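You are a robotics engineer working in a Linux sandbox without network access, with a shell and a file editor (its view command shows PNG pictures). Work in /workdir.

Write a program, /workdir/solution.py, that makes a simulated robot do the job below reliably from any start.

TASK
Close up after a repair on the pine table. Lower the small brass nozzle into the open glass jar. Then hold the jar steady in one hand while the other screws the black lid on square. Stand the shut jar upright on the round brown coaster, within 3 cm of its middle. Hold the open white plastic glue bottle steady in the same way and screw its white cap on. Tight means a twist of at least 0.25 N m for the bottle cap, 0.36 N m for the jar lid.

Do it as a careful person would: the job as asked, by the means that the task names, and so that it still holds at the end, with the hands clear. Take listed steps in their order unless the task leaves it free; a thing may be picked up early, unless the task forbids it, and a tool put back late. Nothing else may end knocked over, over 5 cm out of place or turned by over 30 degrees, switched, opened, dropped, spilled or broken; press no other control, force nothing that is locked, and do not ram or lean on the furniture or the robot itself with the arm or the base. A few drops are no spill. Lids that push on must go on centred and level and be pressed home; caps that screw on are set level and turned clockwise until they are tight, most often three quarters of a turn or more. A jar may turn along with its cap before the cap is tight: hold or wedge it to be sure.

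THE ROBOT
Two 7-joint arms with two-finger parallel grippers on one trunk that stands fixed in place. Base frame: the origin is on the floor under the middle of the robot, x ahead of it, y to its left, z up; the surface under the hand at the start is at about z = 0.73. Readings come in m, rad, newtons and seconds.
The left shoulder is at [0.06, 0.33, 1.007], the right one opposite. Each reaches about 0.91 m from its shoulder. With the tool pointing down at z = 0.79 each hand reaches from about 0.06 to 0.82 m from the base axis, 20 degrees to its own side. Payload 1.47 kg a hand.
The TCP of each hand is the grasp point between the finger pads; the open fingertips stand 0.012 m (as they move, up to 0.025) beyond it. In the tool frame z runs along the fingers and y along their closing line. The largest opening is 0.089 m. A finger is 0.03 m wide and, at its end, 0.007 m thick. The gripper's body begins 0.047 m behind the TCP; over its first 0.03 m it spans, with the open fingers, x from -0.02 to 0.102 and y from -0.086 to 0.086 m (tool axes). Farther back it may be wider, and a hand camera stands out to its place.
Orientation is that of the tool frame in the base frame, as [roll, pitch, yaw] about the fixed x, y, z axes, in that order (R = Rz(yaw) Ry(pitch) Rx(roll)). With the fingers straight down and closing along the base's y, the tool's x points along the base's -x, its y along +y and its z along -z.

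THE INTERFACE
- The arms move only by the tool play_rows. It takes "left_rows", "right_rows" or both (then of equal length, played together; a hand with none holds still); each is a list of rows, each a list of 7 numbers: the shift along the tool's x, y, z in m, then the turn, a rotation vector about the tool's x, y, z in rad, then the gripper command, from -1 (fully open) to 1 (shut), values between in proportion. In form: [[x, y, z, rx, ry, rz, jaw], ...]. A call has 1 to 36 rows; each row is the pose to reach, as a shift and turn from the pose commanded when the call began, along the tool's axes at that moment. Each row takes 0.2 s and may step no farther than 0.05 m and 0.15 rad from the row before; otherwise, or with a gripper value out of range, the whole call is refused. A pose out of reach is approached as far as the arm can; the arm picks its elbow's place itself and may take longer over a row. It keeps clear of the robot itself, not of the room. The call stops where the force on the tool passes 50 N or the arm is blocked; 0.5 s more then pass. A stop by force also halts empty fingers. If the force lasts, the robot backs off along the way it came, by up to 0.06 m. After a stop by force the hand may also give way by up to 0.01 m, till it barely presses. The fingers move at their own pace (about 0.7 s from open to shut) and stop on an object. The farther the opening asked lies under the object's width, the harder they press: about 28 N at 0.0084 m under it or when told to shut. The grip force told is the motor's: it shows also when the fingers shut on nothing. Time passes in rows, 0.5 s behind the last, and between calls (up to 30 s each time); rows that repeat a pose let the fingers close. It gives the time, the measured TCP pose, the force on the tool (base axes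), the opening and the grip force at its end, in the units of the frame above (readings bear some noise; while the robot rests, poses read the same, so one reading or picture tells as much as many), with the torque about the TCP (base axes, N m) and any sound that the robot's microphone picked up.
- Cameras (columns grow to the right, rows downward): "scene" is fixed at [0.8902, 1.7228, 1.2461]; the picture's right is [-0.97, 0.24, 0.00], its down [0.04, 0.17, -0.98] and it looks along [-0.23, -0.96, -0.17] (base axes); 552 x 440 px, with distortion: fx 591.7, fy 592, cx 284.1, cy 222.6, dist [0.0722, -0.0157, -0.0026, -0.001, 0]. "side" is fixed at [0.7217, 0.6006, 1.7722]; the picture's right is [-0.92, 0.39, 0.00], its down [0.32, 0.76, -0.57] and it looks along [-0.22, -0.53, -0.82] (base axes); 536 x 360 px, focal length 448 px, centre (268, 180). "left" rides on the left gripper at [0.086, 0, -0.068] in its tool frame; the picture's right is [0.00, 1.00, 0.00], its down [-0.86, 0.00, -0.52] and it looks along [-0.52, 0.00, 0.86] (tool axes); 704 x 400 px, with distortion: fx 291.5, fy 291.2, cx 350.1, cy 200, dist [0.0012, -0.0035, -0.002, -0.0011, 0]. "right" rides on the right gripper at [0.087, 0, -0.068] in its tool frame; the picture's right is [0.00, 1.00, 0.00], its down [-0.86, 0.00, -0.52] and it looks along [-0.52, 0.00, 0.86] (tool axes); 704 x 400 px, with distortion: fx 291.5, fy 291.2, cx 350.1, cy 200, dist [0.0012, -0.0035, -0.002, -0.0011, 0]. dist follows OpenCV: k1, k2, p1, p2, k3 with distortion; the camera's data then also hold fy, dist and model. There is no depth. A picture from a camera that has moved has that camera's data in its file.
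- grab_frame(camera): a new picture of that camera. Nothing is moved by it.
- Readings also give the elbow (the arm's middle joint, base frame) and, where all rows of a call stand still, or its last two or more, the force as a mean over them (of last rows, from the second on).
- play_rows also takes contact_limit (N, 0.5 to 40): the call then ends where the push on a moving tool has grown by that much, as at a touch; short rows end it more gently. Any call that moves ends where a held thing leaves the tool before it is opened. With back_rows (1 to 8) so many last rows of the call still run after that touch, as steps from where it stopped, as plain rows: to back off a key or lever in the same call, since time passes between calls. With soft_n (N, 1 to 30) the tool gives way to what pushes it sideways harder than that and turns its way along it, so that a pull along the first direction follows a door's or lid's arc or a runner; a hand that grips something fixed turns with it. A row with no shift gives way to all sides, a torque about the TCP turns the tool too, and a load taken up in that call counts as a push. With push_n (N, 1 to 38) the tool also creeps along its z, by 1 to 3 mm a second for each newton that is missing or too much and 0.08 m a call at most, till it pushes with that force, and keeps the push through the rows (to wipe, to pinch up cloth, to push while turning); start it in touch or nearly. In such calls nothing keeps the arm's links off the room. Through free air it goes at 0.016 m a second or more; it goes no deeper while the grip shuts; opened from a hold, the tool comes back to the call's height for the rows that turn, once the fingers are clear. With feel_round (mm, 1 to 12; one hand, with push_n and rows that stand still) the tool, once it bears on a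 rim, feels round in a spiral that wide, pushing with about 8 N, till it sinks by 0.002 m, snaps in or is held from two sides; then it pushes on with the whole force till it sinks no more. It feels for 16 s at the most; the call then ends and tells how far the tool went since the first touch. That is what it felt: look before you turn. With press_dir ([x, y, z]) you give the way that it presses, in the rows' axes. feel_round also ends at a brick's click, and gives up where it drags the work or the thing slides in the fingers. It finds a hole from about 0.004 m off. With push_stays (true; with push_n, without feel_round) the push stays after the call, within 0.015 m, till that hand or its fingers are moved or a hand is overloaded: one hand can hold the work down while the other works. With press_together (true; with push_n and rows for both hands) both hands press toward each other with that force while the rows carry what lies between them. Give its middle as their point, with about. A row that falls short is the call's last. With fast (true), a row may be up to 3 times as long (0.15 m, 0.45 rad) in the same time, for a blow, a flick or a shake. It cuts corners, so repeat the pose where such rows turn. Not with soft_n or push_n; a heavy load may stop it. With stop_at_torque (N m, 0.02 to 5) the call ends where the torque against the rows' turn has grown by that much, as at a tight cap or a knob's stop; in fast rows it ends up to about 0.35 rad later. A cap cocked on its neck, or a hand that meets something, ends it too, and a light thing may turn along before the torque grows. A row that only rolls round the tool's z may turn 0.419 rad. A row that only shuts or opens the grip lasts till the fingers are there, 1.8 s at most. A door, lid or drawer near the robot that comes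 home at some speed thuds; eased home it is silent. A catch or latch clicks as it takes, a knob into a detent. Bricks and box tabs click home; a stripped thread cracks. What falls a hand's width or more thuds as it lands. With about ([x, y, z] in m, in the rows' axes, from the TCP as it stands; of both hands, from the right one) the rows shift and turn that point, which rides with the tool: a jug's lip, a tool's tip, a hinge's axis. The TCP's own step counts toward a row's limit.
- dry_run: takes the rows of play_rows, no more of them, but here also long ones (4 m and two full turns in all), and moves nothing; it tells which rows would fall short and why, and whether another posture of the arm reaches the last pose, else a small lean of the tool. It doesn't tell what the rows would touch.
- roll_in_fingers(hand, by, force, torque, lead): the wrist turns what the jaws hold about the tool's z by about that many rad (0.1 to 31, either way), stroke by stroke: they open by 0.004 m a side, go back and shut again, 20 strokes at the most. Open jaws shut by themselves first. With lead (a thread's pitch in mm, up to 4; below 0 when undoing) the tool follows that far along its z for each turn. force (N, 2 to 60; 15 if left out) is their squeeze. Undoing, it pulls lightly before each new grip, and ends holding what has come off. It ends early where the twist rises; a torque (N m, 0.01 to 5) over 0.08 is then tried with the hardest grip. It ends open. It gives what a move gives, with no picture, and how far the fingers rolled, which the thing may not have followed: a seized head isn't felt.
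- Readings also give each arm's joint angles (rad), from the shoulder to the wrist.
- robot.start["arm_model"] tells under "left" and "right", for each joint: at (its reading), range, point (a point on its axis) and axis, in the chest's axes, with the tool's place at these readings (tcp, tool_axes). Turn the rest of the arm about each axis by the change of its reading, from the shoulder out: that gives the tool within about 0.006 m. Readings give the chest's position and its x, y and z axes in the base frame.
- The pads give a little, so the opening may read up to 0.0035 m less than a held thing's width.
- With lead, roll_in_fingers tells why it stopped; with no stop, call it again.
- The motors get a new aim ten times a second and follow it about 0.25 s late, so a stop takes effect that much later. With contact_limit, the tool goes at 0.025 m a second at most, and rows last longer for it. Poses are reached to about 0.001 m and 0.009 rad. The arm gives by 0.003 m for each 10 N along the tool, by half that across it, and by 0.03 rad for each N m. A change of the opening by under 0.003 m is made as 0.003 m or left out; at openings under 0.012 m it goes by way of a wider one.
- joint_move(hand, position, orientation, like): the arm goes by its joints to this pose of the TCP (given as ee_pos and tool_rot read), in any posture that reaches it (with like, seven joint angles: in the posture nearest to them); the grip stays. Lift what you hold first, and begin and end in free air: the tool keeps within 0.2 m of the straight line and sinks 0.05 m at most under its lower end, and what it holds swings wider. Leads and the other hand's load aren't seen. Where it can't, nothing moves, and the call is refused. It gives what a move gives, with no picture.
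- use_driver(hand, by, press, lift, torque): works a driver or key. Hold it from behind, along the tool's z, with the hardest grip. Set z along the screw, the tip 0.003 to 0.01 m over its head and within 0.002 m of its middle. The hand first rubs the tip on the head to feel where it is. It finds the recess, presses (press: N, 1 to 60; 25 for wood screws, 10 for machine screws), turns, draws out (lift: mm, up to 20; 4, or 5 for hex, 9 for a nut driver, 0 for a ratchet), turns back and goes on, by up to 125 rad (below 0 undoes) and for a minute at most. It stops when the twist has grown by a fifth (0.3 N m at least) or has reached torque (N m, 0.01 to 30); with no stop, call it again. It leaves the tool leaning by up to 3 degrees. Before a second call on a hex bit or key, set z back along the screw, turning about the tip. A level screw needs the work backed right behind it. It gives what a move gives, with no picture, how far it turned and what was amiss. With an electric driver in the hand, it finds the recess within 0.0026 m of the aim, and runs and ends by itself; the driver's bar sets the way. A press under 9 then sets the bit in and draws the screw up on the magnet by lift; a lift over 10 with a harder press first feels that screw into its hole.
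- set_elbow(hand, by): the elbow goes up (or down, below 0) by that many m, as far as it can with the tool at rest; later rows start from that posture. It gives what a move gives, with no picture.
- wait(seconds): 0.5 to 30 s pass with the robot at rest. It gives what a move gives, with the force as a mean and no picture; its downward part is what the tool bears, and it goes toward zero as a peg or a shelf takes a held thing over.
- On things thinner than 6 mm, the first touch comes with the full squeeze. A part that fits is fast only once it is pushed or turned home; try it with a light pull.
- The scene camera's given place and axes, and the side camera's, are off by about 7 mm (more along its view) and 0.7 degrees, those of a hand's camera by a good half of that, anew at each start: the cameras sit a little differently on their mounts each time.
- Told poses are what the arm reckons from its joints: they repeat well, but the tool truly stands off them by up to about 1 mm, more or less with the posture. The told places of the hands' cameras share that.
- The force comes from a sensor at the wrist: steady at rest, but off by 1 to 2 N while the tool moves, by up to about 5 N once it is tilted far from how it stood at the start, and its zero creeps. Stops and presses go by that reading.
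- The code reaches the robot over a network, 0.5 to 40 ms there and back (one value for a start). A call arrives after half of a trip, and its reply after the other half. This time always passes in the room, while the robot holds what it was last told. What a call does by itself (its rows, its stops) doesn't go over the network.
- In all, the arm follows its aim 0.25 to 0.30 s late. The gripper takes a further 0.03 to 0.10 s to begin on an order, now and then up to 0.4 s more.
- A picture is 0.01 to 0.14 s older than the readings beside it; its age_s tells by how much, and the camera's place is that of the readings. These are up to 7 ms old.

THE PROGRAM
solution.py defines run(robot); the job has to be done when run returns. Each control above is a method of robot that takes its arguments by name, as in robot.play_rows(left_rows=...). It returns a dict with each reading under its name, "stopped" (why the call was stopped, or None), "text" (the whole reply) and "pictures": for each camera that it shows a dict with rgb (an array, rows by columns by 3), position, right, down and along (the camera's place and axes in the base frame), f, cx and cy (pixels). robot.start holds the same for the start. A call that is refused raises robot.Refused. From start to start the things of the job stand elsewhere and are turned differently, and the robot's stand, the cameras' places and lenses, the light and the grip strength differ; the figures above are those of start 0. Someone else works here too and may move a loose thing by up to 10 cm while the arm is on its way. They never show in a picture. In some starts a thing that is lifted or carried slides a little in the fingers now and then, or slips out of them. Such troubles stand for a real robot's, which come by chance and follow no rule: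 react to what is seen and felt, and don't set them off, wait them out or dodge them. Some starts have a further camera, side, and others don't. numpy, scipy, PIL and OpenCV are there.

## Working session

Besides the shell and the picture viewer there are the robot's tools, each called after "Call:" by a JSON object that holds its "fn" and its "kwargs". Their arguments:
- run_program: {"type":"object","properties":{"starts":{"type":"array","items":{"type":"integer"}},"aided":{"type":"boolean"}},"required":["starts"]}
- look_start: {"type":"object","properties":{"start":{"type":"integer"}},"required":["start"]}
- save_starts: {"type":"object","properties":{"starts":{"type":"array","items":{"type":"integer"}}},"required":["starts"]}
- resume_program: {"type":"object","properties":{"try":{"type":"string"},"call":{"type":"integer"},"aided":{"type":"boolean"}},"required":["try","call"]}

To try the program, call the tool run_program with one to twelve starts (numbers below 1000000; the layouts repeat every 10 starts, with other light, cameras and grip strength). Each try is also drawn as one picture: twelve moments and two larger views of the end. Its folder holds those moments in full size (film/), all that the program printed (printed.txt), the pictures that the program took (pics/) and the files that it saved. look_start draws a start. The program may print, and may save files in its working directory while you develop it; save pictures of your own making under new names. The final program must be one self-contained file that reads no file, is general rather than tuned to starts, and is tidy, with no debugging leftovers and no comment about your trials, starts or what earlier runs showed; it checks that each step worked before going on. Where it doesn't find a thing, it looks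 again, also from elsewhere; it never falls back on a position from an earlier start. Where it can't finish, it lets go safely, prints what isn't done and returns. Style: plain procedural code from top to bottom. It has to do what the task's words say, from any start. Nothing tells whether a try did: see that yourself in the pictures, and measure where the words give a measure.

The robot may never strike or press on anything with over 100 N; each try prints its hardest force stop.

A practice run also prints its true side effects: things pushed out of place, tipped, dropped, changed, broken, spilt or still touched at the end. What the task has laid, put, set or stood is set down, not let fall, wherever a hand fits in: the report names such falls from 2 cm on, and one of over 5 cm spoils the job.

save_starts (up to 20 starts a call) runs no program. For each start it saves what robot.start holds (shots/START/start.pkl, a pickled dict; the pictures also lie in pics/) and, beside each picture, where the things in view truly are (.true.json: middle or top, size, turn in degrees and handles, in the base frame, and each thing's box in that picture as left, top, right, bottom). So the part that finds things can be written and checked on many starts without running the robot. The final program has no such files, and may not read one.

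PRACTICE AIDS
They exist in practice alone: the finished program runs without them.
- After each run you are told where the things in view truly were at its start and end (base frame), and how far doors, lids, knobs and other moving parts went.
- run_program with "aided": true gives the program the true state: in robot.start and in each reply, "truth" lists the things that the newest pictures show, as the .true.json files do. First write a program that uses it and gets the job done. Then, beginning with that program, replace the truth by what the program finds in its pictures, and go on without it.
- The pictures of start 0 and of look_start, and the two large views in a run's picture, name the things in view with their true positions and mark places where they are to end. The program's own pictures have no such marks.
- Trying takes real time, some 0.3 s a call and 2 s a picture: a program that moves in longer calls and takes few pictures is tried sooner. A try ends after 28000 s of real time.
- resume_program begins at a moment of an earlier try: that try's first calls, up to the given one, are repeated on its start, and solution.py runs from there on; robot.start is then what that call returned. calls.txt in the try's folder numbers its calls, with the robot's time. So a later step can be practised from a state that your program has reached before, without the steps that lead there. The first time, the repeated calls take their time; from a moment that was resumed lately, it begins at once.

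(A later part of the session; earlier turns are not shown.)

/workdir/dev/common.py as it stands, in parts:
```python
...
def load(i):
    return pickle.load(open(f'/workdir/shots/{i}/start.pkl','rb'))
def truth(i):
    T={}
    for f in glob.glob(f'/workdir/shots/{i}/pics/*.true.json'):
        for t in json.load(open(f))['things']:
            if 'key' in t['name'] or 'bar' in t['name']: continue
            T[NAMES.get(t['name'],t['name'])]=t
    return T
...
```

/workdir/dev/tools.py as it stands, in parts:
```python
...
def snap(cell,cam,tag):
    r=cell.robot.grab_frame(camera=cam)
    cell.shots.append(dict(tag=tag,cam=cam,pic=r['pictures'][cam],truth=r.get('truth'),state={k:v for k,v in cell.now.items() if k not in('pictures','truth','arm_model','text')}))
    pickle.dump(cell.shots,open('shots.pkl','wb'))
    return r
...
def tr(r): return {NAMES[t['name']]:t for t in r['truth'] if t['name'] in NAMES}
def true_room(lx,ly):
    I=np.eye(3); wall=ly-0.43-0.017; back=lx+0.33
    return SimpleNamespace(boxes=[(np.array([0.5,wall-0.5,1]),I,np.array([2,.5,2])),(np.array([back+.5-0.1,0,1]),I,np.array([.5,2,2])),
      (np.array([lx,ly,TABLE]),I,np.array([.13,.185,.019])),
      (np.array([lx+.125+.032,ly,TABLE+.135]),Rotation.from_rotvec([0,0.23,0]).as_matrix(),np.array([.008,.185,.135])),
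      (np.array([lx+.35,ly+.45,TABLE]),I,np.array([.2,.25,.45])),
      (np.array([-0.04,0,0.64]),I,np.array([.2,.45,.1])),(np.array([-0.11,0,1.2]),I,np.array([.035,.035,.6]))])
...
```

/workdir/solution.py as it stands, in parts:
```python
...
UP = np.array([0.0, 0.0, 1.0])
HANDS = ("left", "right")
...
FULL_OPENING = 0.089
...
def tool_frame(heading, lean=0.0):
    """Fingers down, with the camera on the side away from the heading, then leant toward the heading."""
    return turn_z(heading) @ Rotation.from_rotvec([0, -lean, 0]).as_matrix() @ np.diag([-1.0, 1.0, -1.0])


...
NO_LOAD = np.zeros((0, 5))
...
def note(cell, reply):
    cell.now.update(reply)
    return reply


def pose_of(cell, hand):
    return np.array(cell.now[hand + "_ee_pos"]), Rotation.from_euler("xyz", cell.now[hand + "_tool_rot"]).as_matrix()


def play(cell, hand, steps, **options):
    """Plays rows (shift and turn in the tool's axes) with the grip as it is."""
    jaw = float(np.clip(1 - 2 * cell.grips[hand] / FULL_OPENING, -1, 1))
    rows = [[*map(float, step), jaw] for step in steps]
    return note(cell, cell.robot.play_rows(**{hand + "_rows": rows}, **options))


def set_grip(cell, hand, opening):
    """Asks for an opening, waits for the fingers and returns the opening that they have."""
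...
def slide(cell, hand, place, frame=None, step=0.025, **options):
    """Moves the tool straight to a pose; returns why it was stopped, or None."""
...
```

View /workdir/dev/a.png

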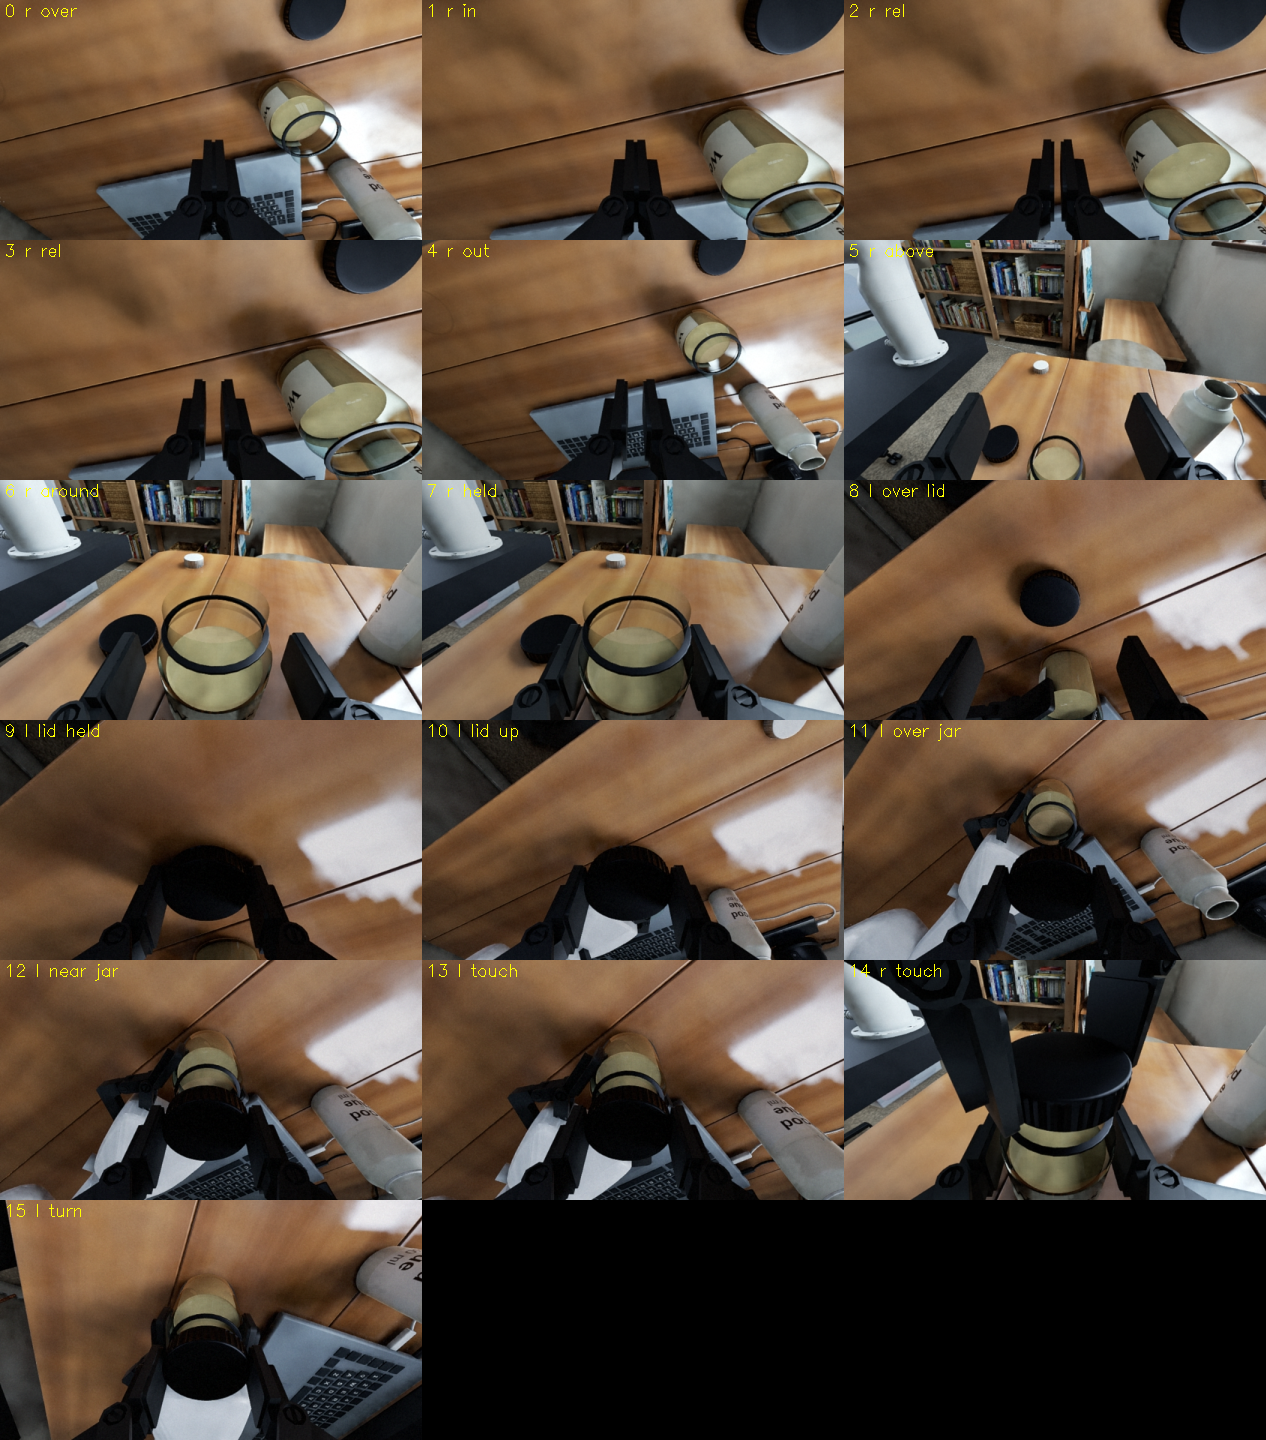

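```bash
cd /workdir; cat >> dev/tools.py <<'EOF'
def resumed_cell(robot,lap):
    cell=SimpleNamespace(robot=robot,now=dict(robot.start),loads={h:NO_LOAD for h in HANDS},
       grips={h:FULL_OPENING for h in HANDS},parked={h:None for h in HANDS},random=np.random.default_rng(0),room=true_room(*lap),shots=[],things={})
    return cell
EOF
cat > dev/t4.py <<'EOF'
def run(robot):
    print(list(robot.start.keys()))
    cell=resumed_cell(robot,(.705,-.037)); H='right'; cell.grips[H]=0
    p,R=pose_of(cell,H)
    def rel(tag):
        t=tr(snap(cell,H,tag)); n=t.get('nozzle'); q=pose_of(cell,H)[0]
        print(tag,cell.now['time'],'rel',None if n is None else (np.round(np.array(n['centre'])-q,4),n['tilt']),'o',cell.now[H+'_opening'],cell.now['stopped'])
    rel('start')
    for k in range(1,4):
        slide(cell,H,p+0.005*k*UP,R); rel(f'up {k}')
    for k in range(3):
        note(cell,robot.wait(seconds=3)); rel('wait')
    for k in range(3):
        slide(cell,H,p+(0.04,0,0.015),R); slide(cell,H,p+(0,0,0.015),R); rel('side')
    for h in (0.025,0.035,0.05,0.07,0.09,0.12):
        slide(cell,H,p+(0.05,-0.06,h),R); rel(f'h {h}')
        if cell.now['stopped']: return
    for k in range(3):
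        note(cell,robot.wait(seconds=3)); rel('wait')
EOF
cat src/[1-4]*.py dev/tools.py dev/t4.py > solution.py
```

```text
(no output)
```

Call:
{"fn": "resume_program", "kwargs": {"try": "007_start0", "call": 8, "aided": true}}

```text
start 0: the program ran to its end; ended at 34 s after 26 calls; force stops 0; side effects: none; picture: runs/008_start0/film.png
truly, at the start (base frame, m): spray nozzle middle [0.31, -0.048, 0.751], turned -103.0 degrees; jar of fittings middle [0.447, 0.036, 0.779], turned 4.0 degrees; coaster middle [0.877, -0.316, 0.734], turned 12.0 degrees; wood glue bottle middle [0.653, 0.221, 0.799], turned -136.0 degrees; bottle cap middle [0.39, 0.359, 0.738], turned -90.0 degrees; jar lid middle [0.39, 0.159, 0.737], turned -90.0 degrees
truly, at the end (base frame, m): spray nozzle middle [0.385, -0.142, 0.739], turned -133.0 degrees; jar of fittings middle [0.447, 0.036, 0.779], turned 4.0 degrees; coaster middle [0.877, -0.316, 0.734], turned 12.0 degrees; wood glue bottle middle [0.653, 0.221, 0.799], turned -136.0 degrees; jar lid middle [0.39, 0.159, 0.737], turned -90.0 degrees; bottle cap middle [0.39, 0.359, 0.738], turned -90.0 degrees; laptop space bar middle [0.677, 0.002, 0.747], slid to -0.0 (shut 0.0, open 0.002); laptop slash key middle [0.698, -0.083, 0.747], slid to -0.0 (shut 0.0, open 0.002); laptop stop key middle [0.697, -0.064, 0.747], slid to -0.0 (shut 0.0, open 0.002); laptop comma key middle [0.697, -0.045, 0.747], slid to -0.0 (shut 0.0, open 0.002); laptop m key middle [0.697, -0.026, 0.747], slid to -0.0 (shut 0.0, open 0.002); laptop n key middle [0.696, -0.007, 0.747], slid to -0.0 (shut 0.0, open 0.002); laptop middle [0.705, -0.037, 0.738], turned -89.0 degrees; laptop b key middle [0.696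, 0.012, 0.747], slid to -0.0 (shut 0.0, open 0.002); laptop enter key middle [0.717, -0.109, 0.747], slid to -0.0 (shut 0.0, open 0.002); laptop semicolon key middle [0.717, -0.078, 0.747], slid to -0.0 (shut 0.0, open 0.002)
truly, parts that move: laptop space bar slides from 0 (shut) to 2 (open) mm: -0 at the start, -0 to -0 on the way, -0 at the end; laptop comma key slides from 0 (shut) to 2 (open) mm: -0 at the start, -0 to -0 on the way, -0 at the end; laptop m key slides from 0 (shut) to 2 (open) mm: -0 at the start, -0 to -0 on the way, -0 at the end; laptop stop key slides from 0 (shut) to 2 (open) mm: -0 at the start, -0 to -0 on the way, -0 at the end; laptop n key slides from 0 (shut) to 2 (open) mm: -0 at the start, -0 to -0 on the way, -0 at the end; laptop slash key slides from 0 (shut) to 2 (open) mm: -0 at the start, -0 to -0 on the way, -0 at the end; laptop b key slides from 0 (shut) to 2 (open) mm: -0 at the start, -0 to -0 on the way, -0 at the end; laptop v key slides from 0 (shut) to 2 (open) mm: -0 at the start, -0 to -0 on the way, -0 at the end
['stopped', 'text', 'time', 'left_ee_pos', 'left_tool_rot', 'left_contact_force', 'left_mean force', 'left_ft_torque', 'left_opening', 'left_gripper_force', 'left_joint angles', 'left_elbow', 'right_ee_pos', 'right_tool_rot', 'right_contact_force', 'right_mean force', 'right_ft_torque', 'right_opening', 'right_gripper_force', 'right_joint angles', 'right_elbow', "right joints allow a turn about the tool's z of", 'chest position', 'chest axes', 'truth', 'pictures', 'arm_model']
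start 12.0 rel (array([-0.0007,  0.    , -0.0257]), 0) o 0.014 None
up 1 12.9 rel (array([-0.0005,  0.0002, -0.0256]), 0) o 0.014 None
up 2 13.7 rel (array([-0.0006,  0.    , -0.026 ]), 0) o 0.014 None
up 3 14.6 rel (array([-0.0003, -0.0001, -0.0258]), 0) o 0.014 None
wait 18.2 rel (array([-0.0004, -0.0001, -0.0257]), 0) o 0.014 None
wait 21.8 rel (array([-0.0004, -0.0001, -0.0257]), 0) o 0.014 None
wait 25.4 rel (array([-0.0004, -0.0001, -0.0257]), 0) o 0.014 None
side 27.4 rel (array([-0.0006, -0.0001, -0.0254]), 0) o 0.014 None
side 29.5 rel (array([-0.0006,  0.0004, -0.0258]), 0) o 0.014 None
side 31.7 rel (array([-0.0011,  0.0005, -0.0252]), 0) o 0.014 None
h 0.025 33.1 rel (array([ 0.0239, -0.0274, -0.0597]), 103) o 0.0068 None
h 0.035 33.5 rel (array([ 0.0247, -0.0337, -0.0625]), 101) o 0.0 stopped in row 1 (right hand): the held thing left the tool; the commanded pose is now the measured one
```

```bash
cd /workdir; cat > dev/t4.py <<'EOF'
def run(robot):
    cell=resumed_cell(robot,(.705,-.037)); H='right'; L='left'; cell.grips[H]=0; cell.grips[L]=0.066
    p,R=pose_of(cell,L); p=np.array([0.4905,0.124,0.842]); R=tool_frame(2.482-math.pi)
    def st(tag):
        t=tr(snap(cell,H,tag)); r=cell.now
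        print(f"[{r['time']:.0f}] {tag} yaw {r['left_tool_rot'][2]} z {r['left_ee_pos'][2]} F {r['left_contact_force']} T {r['left_ft_torque']} TR {r['right_ft_torque']} lid {t['lid']['yaw']} {t['lid']['foot_top_z']} tilt {t['lid']['tilt']} jar {t['jar']['yaw']} {t['jar']['tilt']}", (r['stopped'] or '')[:90], r.get('heard'))
    def regrip():
        set_grip(cell,L,0.066); slide(cell,L,p,R); set_grip(cell,L,0)
    slide(cell,L,p,R); set_grip(cell,L,0); st('start')
    for k in range(20):
        play(cell,L,[[0,0,0,0,0,a] for a in np.linspace(0,.4,5)[1:]],stop_at_torque=0.12); st(f'stroke {k}')
        if cell.now['stopped']: break
        regrip()
    print(cell.now['text'])
    for j in range(3):
        regrip(); st('regrip')
        for k in range(8):
            play(cell,L,[[0,0,0,0,0,0.04]]*3); st(f'step {k}')
EOF
cat src/[1-4]*.py dev/tools.py dev/t4.py > solution.py; tail -3 runs/007_start0/calls.txt
```

```text
110 123.1 s play_rows
111 124.7 s play_rows
112 126.1 s play_rows
```

Call:
{"fn": "resume_program", "kwargs": {"try": "007_start0", "call": 111, "aided": true}}

```text
start 0: the program ran to its end; ended at 183 s after 75 calls; force stops 0; side effects: clogged nozzle on the floor; fitting jar is still touched; fitting jar/cap is still touched; clogged nozzle was dropped, not set down; picture: runs/009_start0/film.png
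truly, at the start (base frame, m): spray nozzle middle [0.31, -0.048, 0.751], turned -103.0 degrees; jar of fittings middle [0.447, 0.036, 0.779], turned 4.0 degrees; coaster middle [0.877, -0.316, 0.734], turned 12.0 degrees; wood glue bottle middle [0.653, 0.221, 0.799], turned -136.0 degrees; bottle cap middle [0.39, 0.359, 0.738], turned -90.0 degrees; jar lid middle [0.39, 0.159, 0.737], turned -90.0 degrees
truly, at the end (base frame, m): spray nozzle middle [0.389, -0.454, 0.009], turned 81.0 degrees; jar of fittings middle [0.49, 0.126, 0.779], turned -3.0 degrees; coaster middle [0.877, -0.316, 0.734], turned 12.0 degrees; wood glue bottle middle [0.653, 0.221, 0.799], turned -136.0 degrees; jar lid middle [0.49, 0.126, 0.824], turned -54.0 degrees; laptop z key middle [0.695, 0.088, 0.747], slid to -0.0 (shut 0.0, open 0.002); laptop x key middle [0.695, 0.069, 0.747], slid to -0.0 (shut 0.0, open 0.002); laptop c key middle [0.695, 0.05, 0.747], slid to -0.0 (shut 0.0, open 0.002); laptop space bar middle [0.677, 0.002, 0.747], slid to -0.0 (shut 0.0, open 0.002); laptop v key middle [0.696, 0.031, 0.747], slid to -0.0 (shut 0.0, open 0.002); laptop a key middle [0.714, 0.093, 0.747], slid to -0.0 (shut 0.0, open 0.002); laptop s key middle [0.714, 0.074, 0.747], slid to -0.0 (shut 0.0, open 0.002); laptop b key middle [0.696, 0.012, 0.747], slid to -0.0 (shut 0.0, open 0.002); laptop d key middle [0.714, 0.055, 0.747], slid to -0.0 (shut 0.0, open 0.002); laptop f key middle [0.715, 0.036, 0.747], slid to -0.0 (shut 0.0, open 0.002); laptop n key middle [0.696, -0.007, 0.747], slid to -0.0 (shut 0.0, open 0.002)
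truly, parts that move: laptop space bar slides from 0 (shut) to 2 (open) mm: -0 at the start, -0 to -0 on the way, -0 at the end; laptop comma key slides from 0 (shut) to 2 (open) mm: -0 at the start, -0 to -0 on the way, -0 at the end; laptop m key slides from 0 (shut) to 2 (open) mm: -0 at the start, -0 to -0 on the way, -0 at the end; laptop stop key slides from 0 (shut) to 2 (open) mm: -0 at the start, -0 to -0 on the way, -0 at the end; laptop n key slides from 0 (shut) to 2 (open) mm: -0 at the start, -0 to -0 on the way, -0 at the end; laptop slash key slides from 0 (shut) to 2 (open) mm: -0 at the start, -0 to -0 on the way, -0 at the end; laptop b key slides from 0 (shut) to 2 (open) mm: -0 at the start, -0 to -0 on the way, -0 at the end; laptop v key slides from 0 (shut) to 2 (open) mm: -0 at the start, -0 to -0 on the way, -0 at the end
0 [0.817, 0.832] tilt 0 jar 10.0 0  None
[160] step 0 yaw 2.465 z 0.8424 F [-1.0, 0.3, 2.6] T [0.05, 0.05, 0.59] TR [0.18, 0.02, -0.67] lid -34.0 [0.817, 0.832] tilt 0 jar 9.0 0  None
[161] step 1 yaw 2.421 z 0.8424 F [-0.5, -0.4, 3.0] T [0.04, 0.07, 0.6] TR [0.2, -0.03, -0.6] lid -36.0 [0.817, 0.832] tilt 0 jar 9.0 0  None
[163] step 2 yaw 2.384 z 0.8424 F [-0.8, 0.3, 3.0] T [-0.07, 0.02, 0.62] TR [0.41, 0.07, -0.66] lid -38.0 [0.817, 0.832] tilt 0 jar 9.0 0  None
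[164] step 3 yaw 2.344 z 0.8424 F [-0.7, -0.5, 2.2] T [0.05, 0.05, 0.65] TR [0.21, 0.0, -0.73] lid -41.0 [0.816, 0.832] tilt 0 jar 9.0 0  None
[165] step 4 yaw 2.309 z 0.8424 F [-0.2, -0.2, 0.1] T [-0.02, 0.03, 1.0] TR [0.18, 0.0, -1.05] lid -43.0 [0.816, 0.832] tilt 0 jar 8.0 0  None
[166] step 5 yaw 2.26 z 0.8424 F [-0.1, -1.1, -0.2] T [-0.02, -0.02, 0.54] TR [0.2, 0.03, -0.64] lid -45.0 [0.816, 0.832] tilt 0 jar 5.0 0  None
[168] step 6 yaw 2.225 z 0.8424 F [-0.6, 1.6, -0.3] T [-0.06, 0.0, 0.59] TR [0.24, 0.02, -0.7] lid -47.0 [0.816, 0.832] tilt 0 jar 3.0 0  None
[169] step 7 yaw 2.18 z 0.8424 F [-0.6, -1.0, -0.2] T [-0.05, 0.0, 0.4] TR [0.14, 0.04, -0.46] lid -50.0 [0.816, 0.832] tilt 0 jar 1.0 0  None
[173] regrip yaw 2.484 z 0.8418 F [-0.4, -0.3, -0.1] T [-0.03, 0.06, -0.01] TR [0.23, 0.06, -0.06] lid -49.0 [0.817, 0.832] tilt 0 jar 1.0 0  None
[174] step 0 yaw 2.463 z 0.8418 F [-0.9, -1.1, -0.3] T [-0.03, 0.03, 0.56] TR [0.18, 0.07, -0.55] lid -51.0 [0.816, 0.832] tilt 0 jar 0.0 0  None
[176] step 1 yaw 2.426 z 0.8419 F [-0.9, -0.1, -0.2] T [-0.04, 0.01, 0.8] TR [0.17, 0.02, -0.8] lid -53.0 [0.816, 0.832] tilt 0 jar -2.0 0  None
[177] step 2 yaw 2.374 z 0.8419 F [-0.5, -1.0, -0.1] T [-0.04, 0.03, 0.4] TR [0.12, 0.03, -0.42] lid -52.0 [0.816, 0.832] tilt 0 jar -1.0 0  None
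[178] step 3 yaw 2.336 z 0.8419 F [0.6, -1.8, -0.2] T [-0.02, 0.02, 0.51] TR [0.11, -0.01, -0.5] lid -53.0 [0.816, 0.832] tilt 0 jar -2.0 0  None
[180] step 4 yaw 2.306 z 0.842 F [0.3, -0.9, -0.1] T [-0.02, 0.03, 0.81] TR [0.11, 0.0, -0.85] lid -53.0 [0.816, 0.832] tilt 0 jar -2.0 0  None
[181] step 5 yaw 2.263 z 0.842 F [-0.8, -0.4, 0.0] T [-0.05, 0.03, 0.72] TR [0.16, 0.03, -0.78] lid -53.0 [0.816, 0.832] tilt 0 jar -2.0 0  None
[182] step 6 yaw 2.227 z 0.8416 F [-0.4, -1.3, -0.2] T [-0.03, 0.04, 0.78] TR [0.09, -0.02, -0.85] lid -53.0 [0.816, 0.832] tilt 0 jar -2.0 0  None
[183] step 7 yaw 2.19 z 0.842 F [-0.7, -1.9, -0.1] T [-0.06, 0.12, 0.96] TR [0.17, -0.01, -1.01] lid -54.0 [0.816, 0.832] tilt 0 jar -3.0 0  None
```

```bash
cd /workdir; cut -c1-260 runs/009_start0/printed.txt | head -42
```

```text
[127] start yaw 2.477 z 0.8426 F [-0.4, -2.3, 0.1] T [-0.08, 0.06, -0.01] TR [0.06, 0.01, -0.13] lid 39.0 [0.817, 0.833] tilt 0 jar 11.0 0  None
[129] stroke 0 yaw 2.079 z 0.8423 F [-1.0, -2.4, -0.1] T [-0.11, 0.0, 0.04] TR [0.06, 0.0, -0.18] lid 16.0 [0.817, 0.832] tilt 0 jar 10.0 0  None
[135] stroke 1 yaw 2.083 z 0.8423 F [-0.3, -2.1, 0.5] T [-0.06, 0.07, 0.05] TR [0.13, 0.02, -0.13] lid -7.0 [0.817, 0.832] tilt 0 jar 11.0 0  None
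[141] stroke 2 yaw 2.311 z 0.8425 F [0.2, -1.1, 0.3] T [-0.03, 0.02, -0.2] TR [0.15, -0.03, 0.16] lid -16.0 [0.817, 0.832] tilt 0 jar 11.0 0 stopped in row 3 (left hand): the torque grew by the amount asked; the commanded pose is n None
time: 140.9
left_ee_pos: [0.4904, 0.1233, 0.8425]
left_tool_rot: [-3.14, 0.0, 2.311]
left_contact_force: [0.2, -1.1, 0.3]
left_ft_torque: [-0.03, 0.02, -0.2]
left_opening: 0.0556
left_gripper_force: 27.3
left_joint angles: [2.365, -1.571, -1.358, 2.063, -1.468, 1.756, -2.676]
left_elbow: [0.3049, 0.4989, 1.0181]
right_ee_pos: [0.4919, 0.1166, 0.7892]
right_tool_rot: [3.121, -1.483, 1.857]
right_contact_force: [0.3, 0.7, -0.3]
right_ft_torque: [0.15, -0.03, 0.16]
right_opening: 0.0652
right_gripper_force: 27.7
right_joint angles: [0.379, 0.941, 0.052, 1.689, 1.634, 1.388, -2.634]
right_elbow: [0.308, -0.228, 1.137]
left joints allow a turn about the tool's z of: [0.349, -5.76]
chest position: [-0.0001, 0.0001, 1.007]
chest axes: [[1.0, 0.0, 0.0], [0.0, 1.0, 0.0], [0.0, 0.0, 1.0]]
stopped in row 3 (left hand): the torque grew by the amount asked; the commanded pose is now the measured one
[145] regrip yaw 2.476 z 0.8426 F [-0.4, -2.0, 0.0] T [-0.09, 0.06, -0.01] TR [0.13, 0.01, -0.01] lid -17.0 [0.817, 0.832] tilt 0 jar 10.0 0  None
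[146] step 0 yaw 2.447 z 0.8425 F [0.0, -0.9, -0.4] T [-0.01, 0.04, 0.22] TR [0.23, 0.01, -0.26] lid -19.0 [0.817, 0.832] tilt 0 jar 10.0 0  None
[147] step 1 yaw 2.41 z 0.8425 F [-0.1, -0.5, -0.2] T [0.01, 0.04, 0.21] TR [0.21, -0.01, -0.24] lid -21.0 [0.817, 0.832] tilt 0 jar 10.0 0  None
[148] step 2 yaw 2.373 z 0.8425 F [-0.1, -0.4, -0.2] T [-0.01, 0.05, 0.28] TR [0.29, 0.02, -0.32] lid -23.0 [0.817, 0.832] tilt 0 jar 10.0 0  None
[150] step 3 yaw 2.335 z 0.8425 F [-0.3, -0.4, -0.1] T [0.0, 0.03, 0.37] TR [0.24, 0.02, -0.39] lid -25.0 [0.817, 0.832] tilt 0 jar 10.0 0  None
[151] step 4 yaw 2.293 z 0.8424 F [-0.1, -0.3, -0.1] T [-0.02, 0.07, 0.43] TR [0.19, -0.01, -0.45] lid -27.0 [0.817, 0.832] tilt 0 jar 10.0 0  None
[152] step 5 yaw 2.255 z 0.8424 F [-0.2, -0.2, -0.3] T [0.0, 0.02, 0.49] TR [0.24, 0.04, -0.5] lid -30.0 [0.817, 0.832] tilt 0 jar 10.0 0  None
[154] step 6 yaw 2.218 z 0.8424 F [-0.2, -0.2, -0.1] T [-0.02, 0.03, 0.53] TR [0.23, 0.03, -0.56] lid -32.0 [0.817, 0.832] tilt 0 jar 9.0 0  None
[155] step 7 yaw 2.18 z 0.8424 F [-0.1, -0.8, -0.2] T [0.04, 0.07, 0.59] TR [0.17, 0.0, -0.57] lid -34.0 [0.817, 0.832] tilt 0 jar 9.0 0  None
[159] regrip yaw 2.484 z 0.8424 F [-0.3, 0.3, 2.5] T [-0.04, 0.07, -0.02] TR [0.31, 0.0, -0.04] lid -33.0 [0.817, 0.832] tilt 0 jar 10.0 0  None
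[160] step 0 yaw 2.465 z 0.8424 F [-1.0, 0.3, 2.6] T [0.05, 0.05, 0.59] TR [0.18, 0.02, -0.67] lid -34.0 [0.817, 0.832] tilt 0 jar 9.0 0  None
[161] step 1 yaw 2.421 z 0.8424 F [-0.5, -0.4, 3.0] T [0.04, 0.07, 0.6] TR [0.2, -0.03, -0.6] lid -36.0 [0.817, 0.832] tilt 0 jar 9.0 0  None
[163] step 2 yaw 2.384 z 0.8424 F [-0.8, 0.3, 3.0] T [-0.07, 0.02, 0.62] TR [0.41, 0.07, -0.66] lid -38.0 [0.817, 0.832] tilt 0 jar 9.0 0  None
[164] step 3 yaw 2.344 z 0.8424 F [-0.7, -0.5, 2.2] T [0.05, 0.05, 0.65] TR [0.21, 0.0, -0.73] lid -41.0 [0.816, 0.832] tilt 0 jar 9.0 0  None
[165] step 4 yaw 2.309 z 0.8424 F [-0.2, -0.2, 0.1] T [-0.02, 0.03, 1.0] TR [0.18, 0.0, -1.05] lid -43.0 [0.816, 0.832] tilt 0 jar 8.0 0  None
[166] step 5 yaw 2.26 z 0.8424 F [-0.1, -1.1, -0.2] T [-0.02, -0.02, 0.54] TR [0.2, 0.03, -0.64] lid -45.0 [0.816, 0.832] tilt 0 jar 5.0 0  None
[168] step 6 yaw 2.225 z 0.8424 F [-0.6, 1.6, -0.3] T [-0.06, 0.0, 0.59] TR [0.24, 0.02, -0.7] lid -47.0 [0.816, 0.832] tilt 0 jar 3.0 0  None
```

```bash
cd /workdir; python - <<'EOF'
import pickle,numpy as np
s=pickle.load(open('shots/0/start.pkl','rb'))
print(s['pictures'].keys()); p=s['pictures']['left']; print({k:(v.shape if k=='rgb' else v) for k,v in p.items()})
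sh=pickle.load(open('runs/007_start0/shots.pkl','rb'))
print({k:(v.shape if k=='rgb' else v) for k,v in sh[3]['pic'].items()})
print([t for t in sh[3]['truth'] if 'key' not in t['name']])
import sys; sys.path.insert(0,'dev')
from common import truth
print(truth(0)['laptop'])
EOF
ls runs/007_start0/pics | head; python - <<'EOF'
import os,glob
for r in sorted(glob.glob('/workdir/runs/*')):
    fs=glob.glob(r+'/pics/*')+glob.glob(r+'/*.*')
    ts=[os.path.getmtime(f) for f in fs]; print(r,round(max(ts)-min(ts)))
EOF
```

```text
dict_keys(['scene', 'right', 'left', 'side'])
{'position': array([0.2961, 0.2614, 1.13  ]), 'right': array([-6.0e-04,  1.0e+00, -5.1e-03]), 'down': array([0.8559, 0.0031, 0.5172]), 'along': array([ 0.5172, -0.0039, -0.8559]), 'f': 291.5, 'cx': 350.1, 'cy': 200.0, 'fy': 291.2, 'dist': array([ 0.0012, -0.0035, -0.002 , -0.0011,  0.    ]), 'model': 'radial', 'age_s': 0.033, 'rgb': (400, 704, 3)}
{'position': array([0.3639, 0.0584, 0.8743]), 'right': array([ 0.2608,  0.9654, -0.0026]), 'down': array([ 0.824 , -0.2212,  0.5217]), 'along': array([ 0.5031, -0.1381, -0.8531]), 'f': 291.5, 'cx': 350.1, 'cy': 200.0, 'fy': 291.2, 'dist': array([ 0.0012, -0.0035, -0.002 , -0.0011,  0.    ]), 'model': 'radial', 'age_s': 0.021, 'rgb': (400, 704, 3)}
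[{'name': 'spray nozzle', 'centre': [0.389, -0.454, 0.009], 'size': [0.021, 0.024, 0.042], 'yaw': 81.0, 'tilt': 101, 'foot_top_z': [-0.011, 0.028]}, {'name': 'jar of fittings', 'centre': [0.49, 0.124, 0.779], 'size': [0.066, 0.066, 0.098], 'yaw': 11.0, 'tilt': 0, 'foot_top_z': [0.73, 0.828]}, {'name': 'coaster', 'centre': [0.877, -0.316, 0.734], 'size': [0.1, 0.1, 0.008], 'yaw': 12.0, 'tilt': 0, 'foot_top_z': [0.73, 0.738]}, {'name': 'wood glue bottle', 'centre': [0.653, 0.221, 0.799], 'size': [0.052, 0.052, 0.138], 'yaw': -136.0, 'tilt': 0, 'foot_top_z': [0.73, 0.868]}, {'name': 'jar lid', 'centre': [0.39, 0.159, 0.737], 'size': [0.056, 0.056, 0.015], 'yaw': -90.0, 'tilt': 0, 'foot_top_z': [0.73, 0.745]}, {'name': 'laptop space bar', 'centre': [0.677, 0.002, 0.747], 'handles': [[0.677, 0.002, 0.748]], 'moves': 'slides', 'axis': [0.0, 0.0, -1.0], 'now': -0.0, 'shut_open': [0.0, 0.002]}]
000_left.json
000_left.png
000_right.json
000_right.png
000_scene.json
000_scene.png
000_side.json
000_side.png
017_right.json
017_right.png
/workdir/runs/002_start0 1798639358
/workdir/runs/003_start0 1798639682
/workdir/runs/004_start0 1798640209
/workdir/runs/005_start0 1798640458
/workdir/runs/006_start0 1798640728
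/workdir/runs/007_start0 1798641638
/workdir/runs/008_start0 1798642128
/workdir/runs/009_start0 1798655244Traceback (most recent call last):
  File "<stdin>", line 9, in <module>
KeyError: 'laptop'
```

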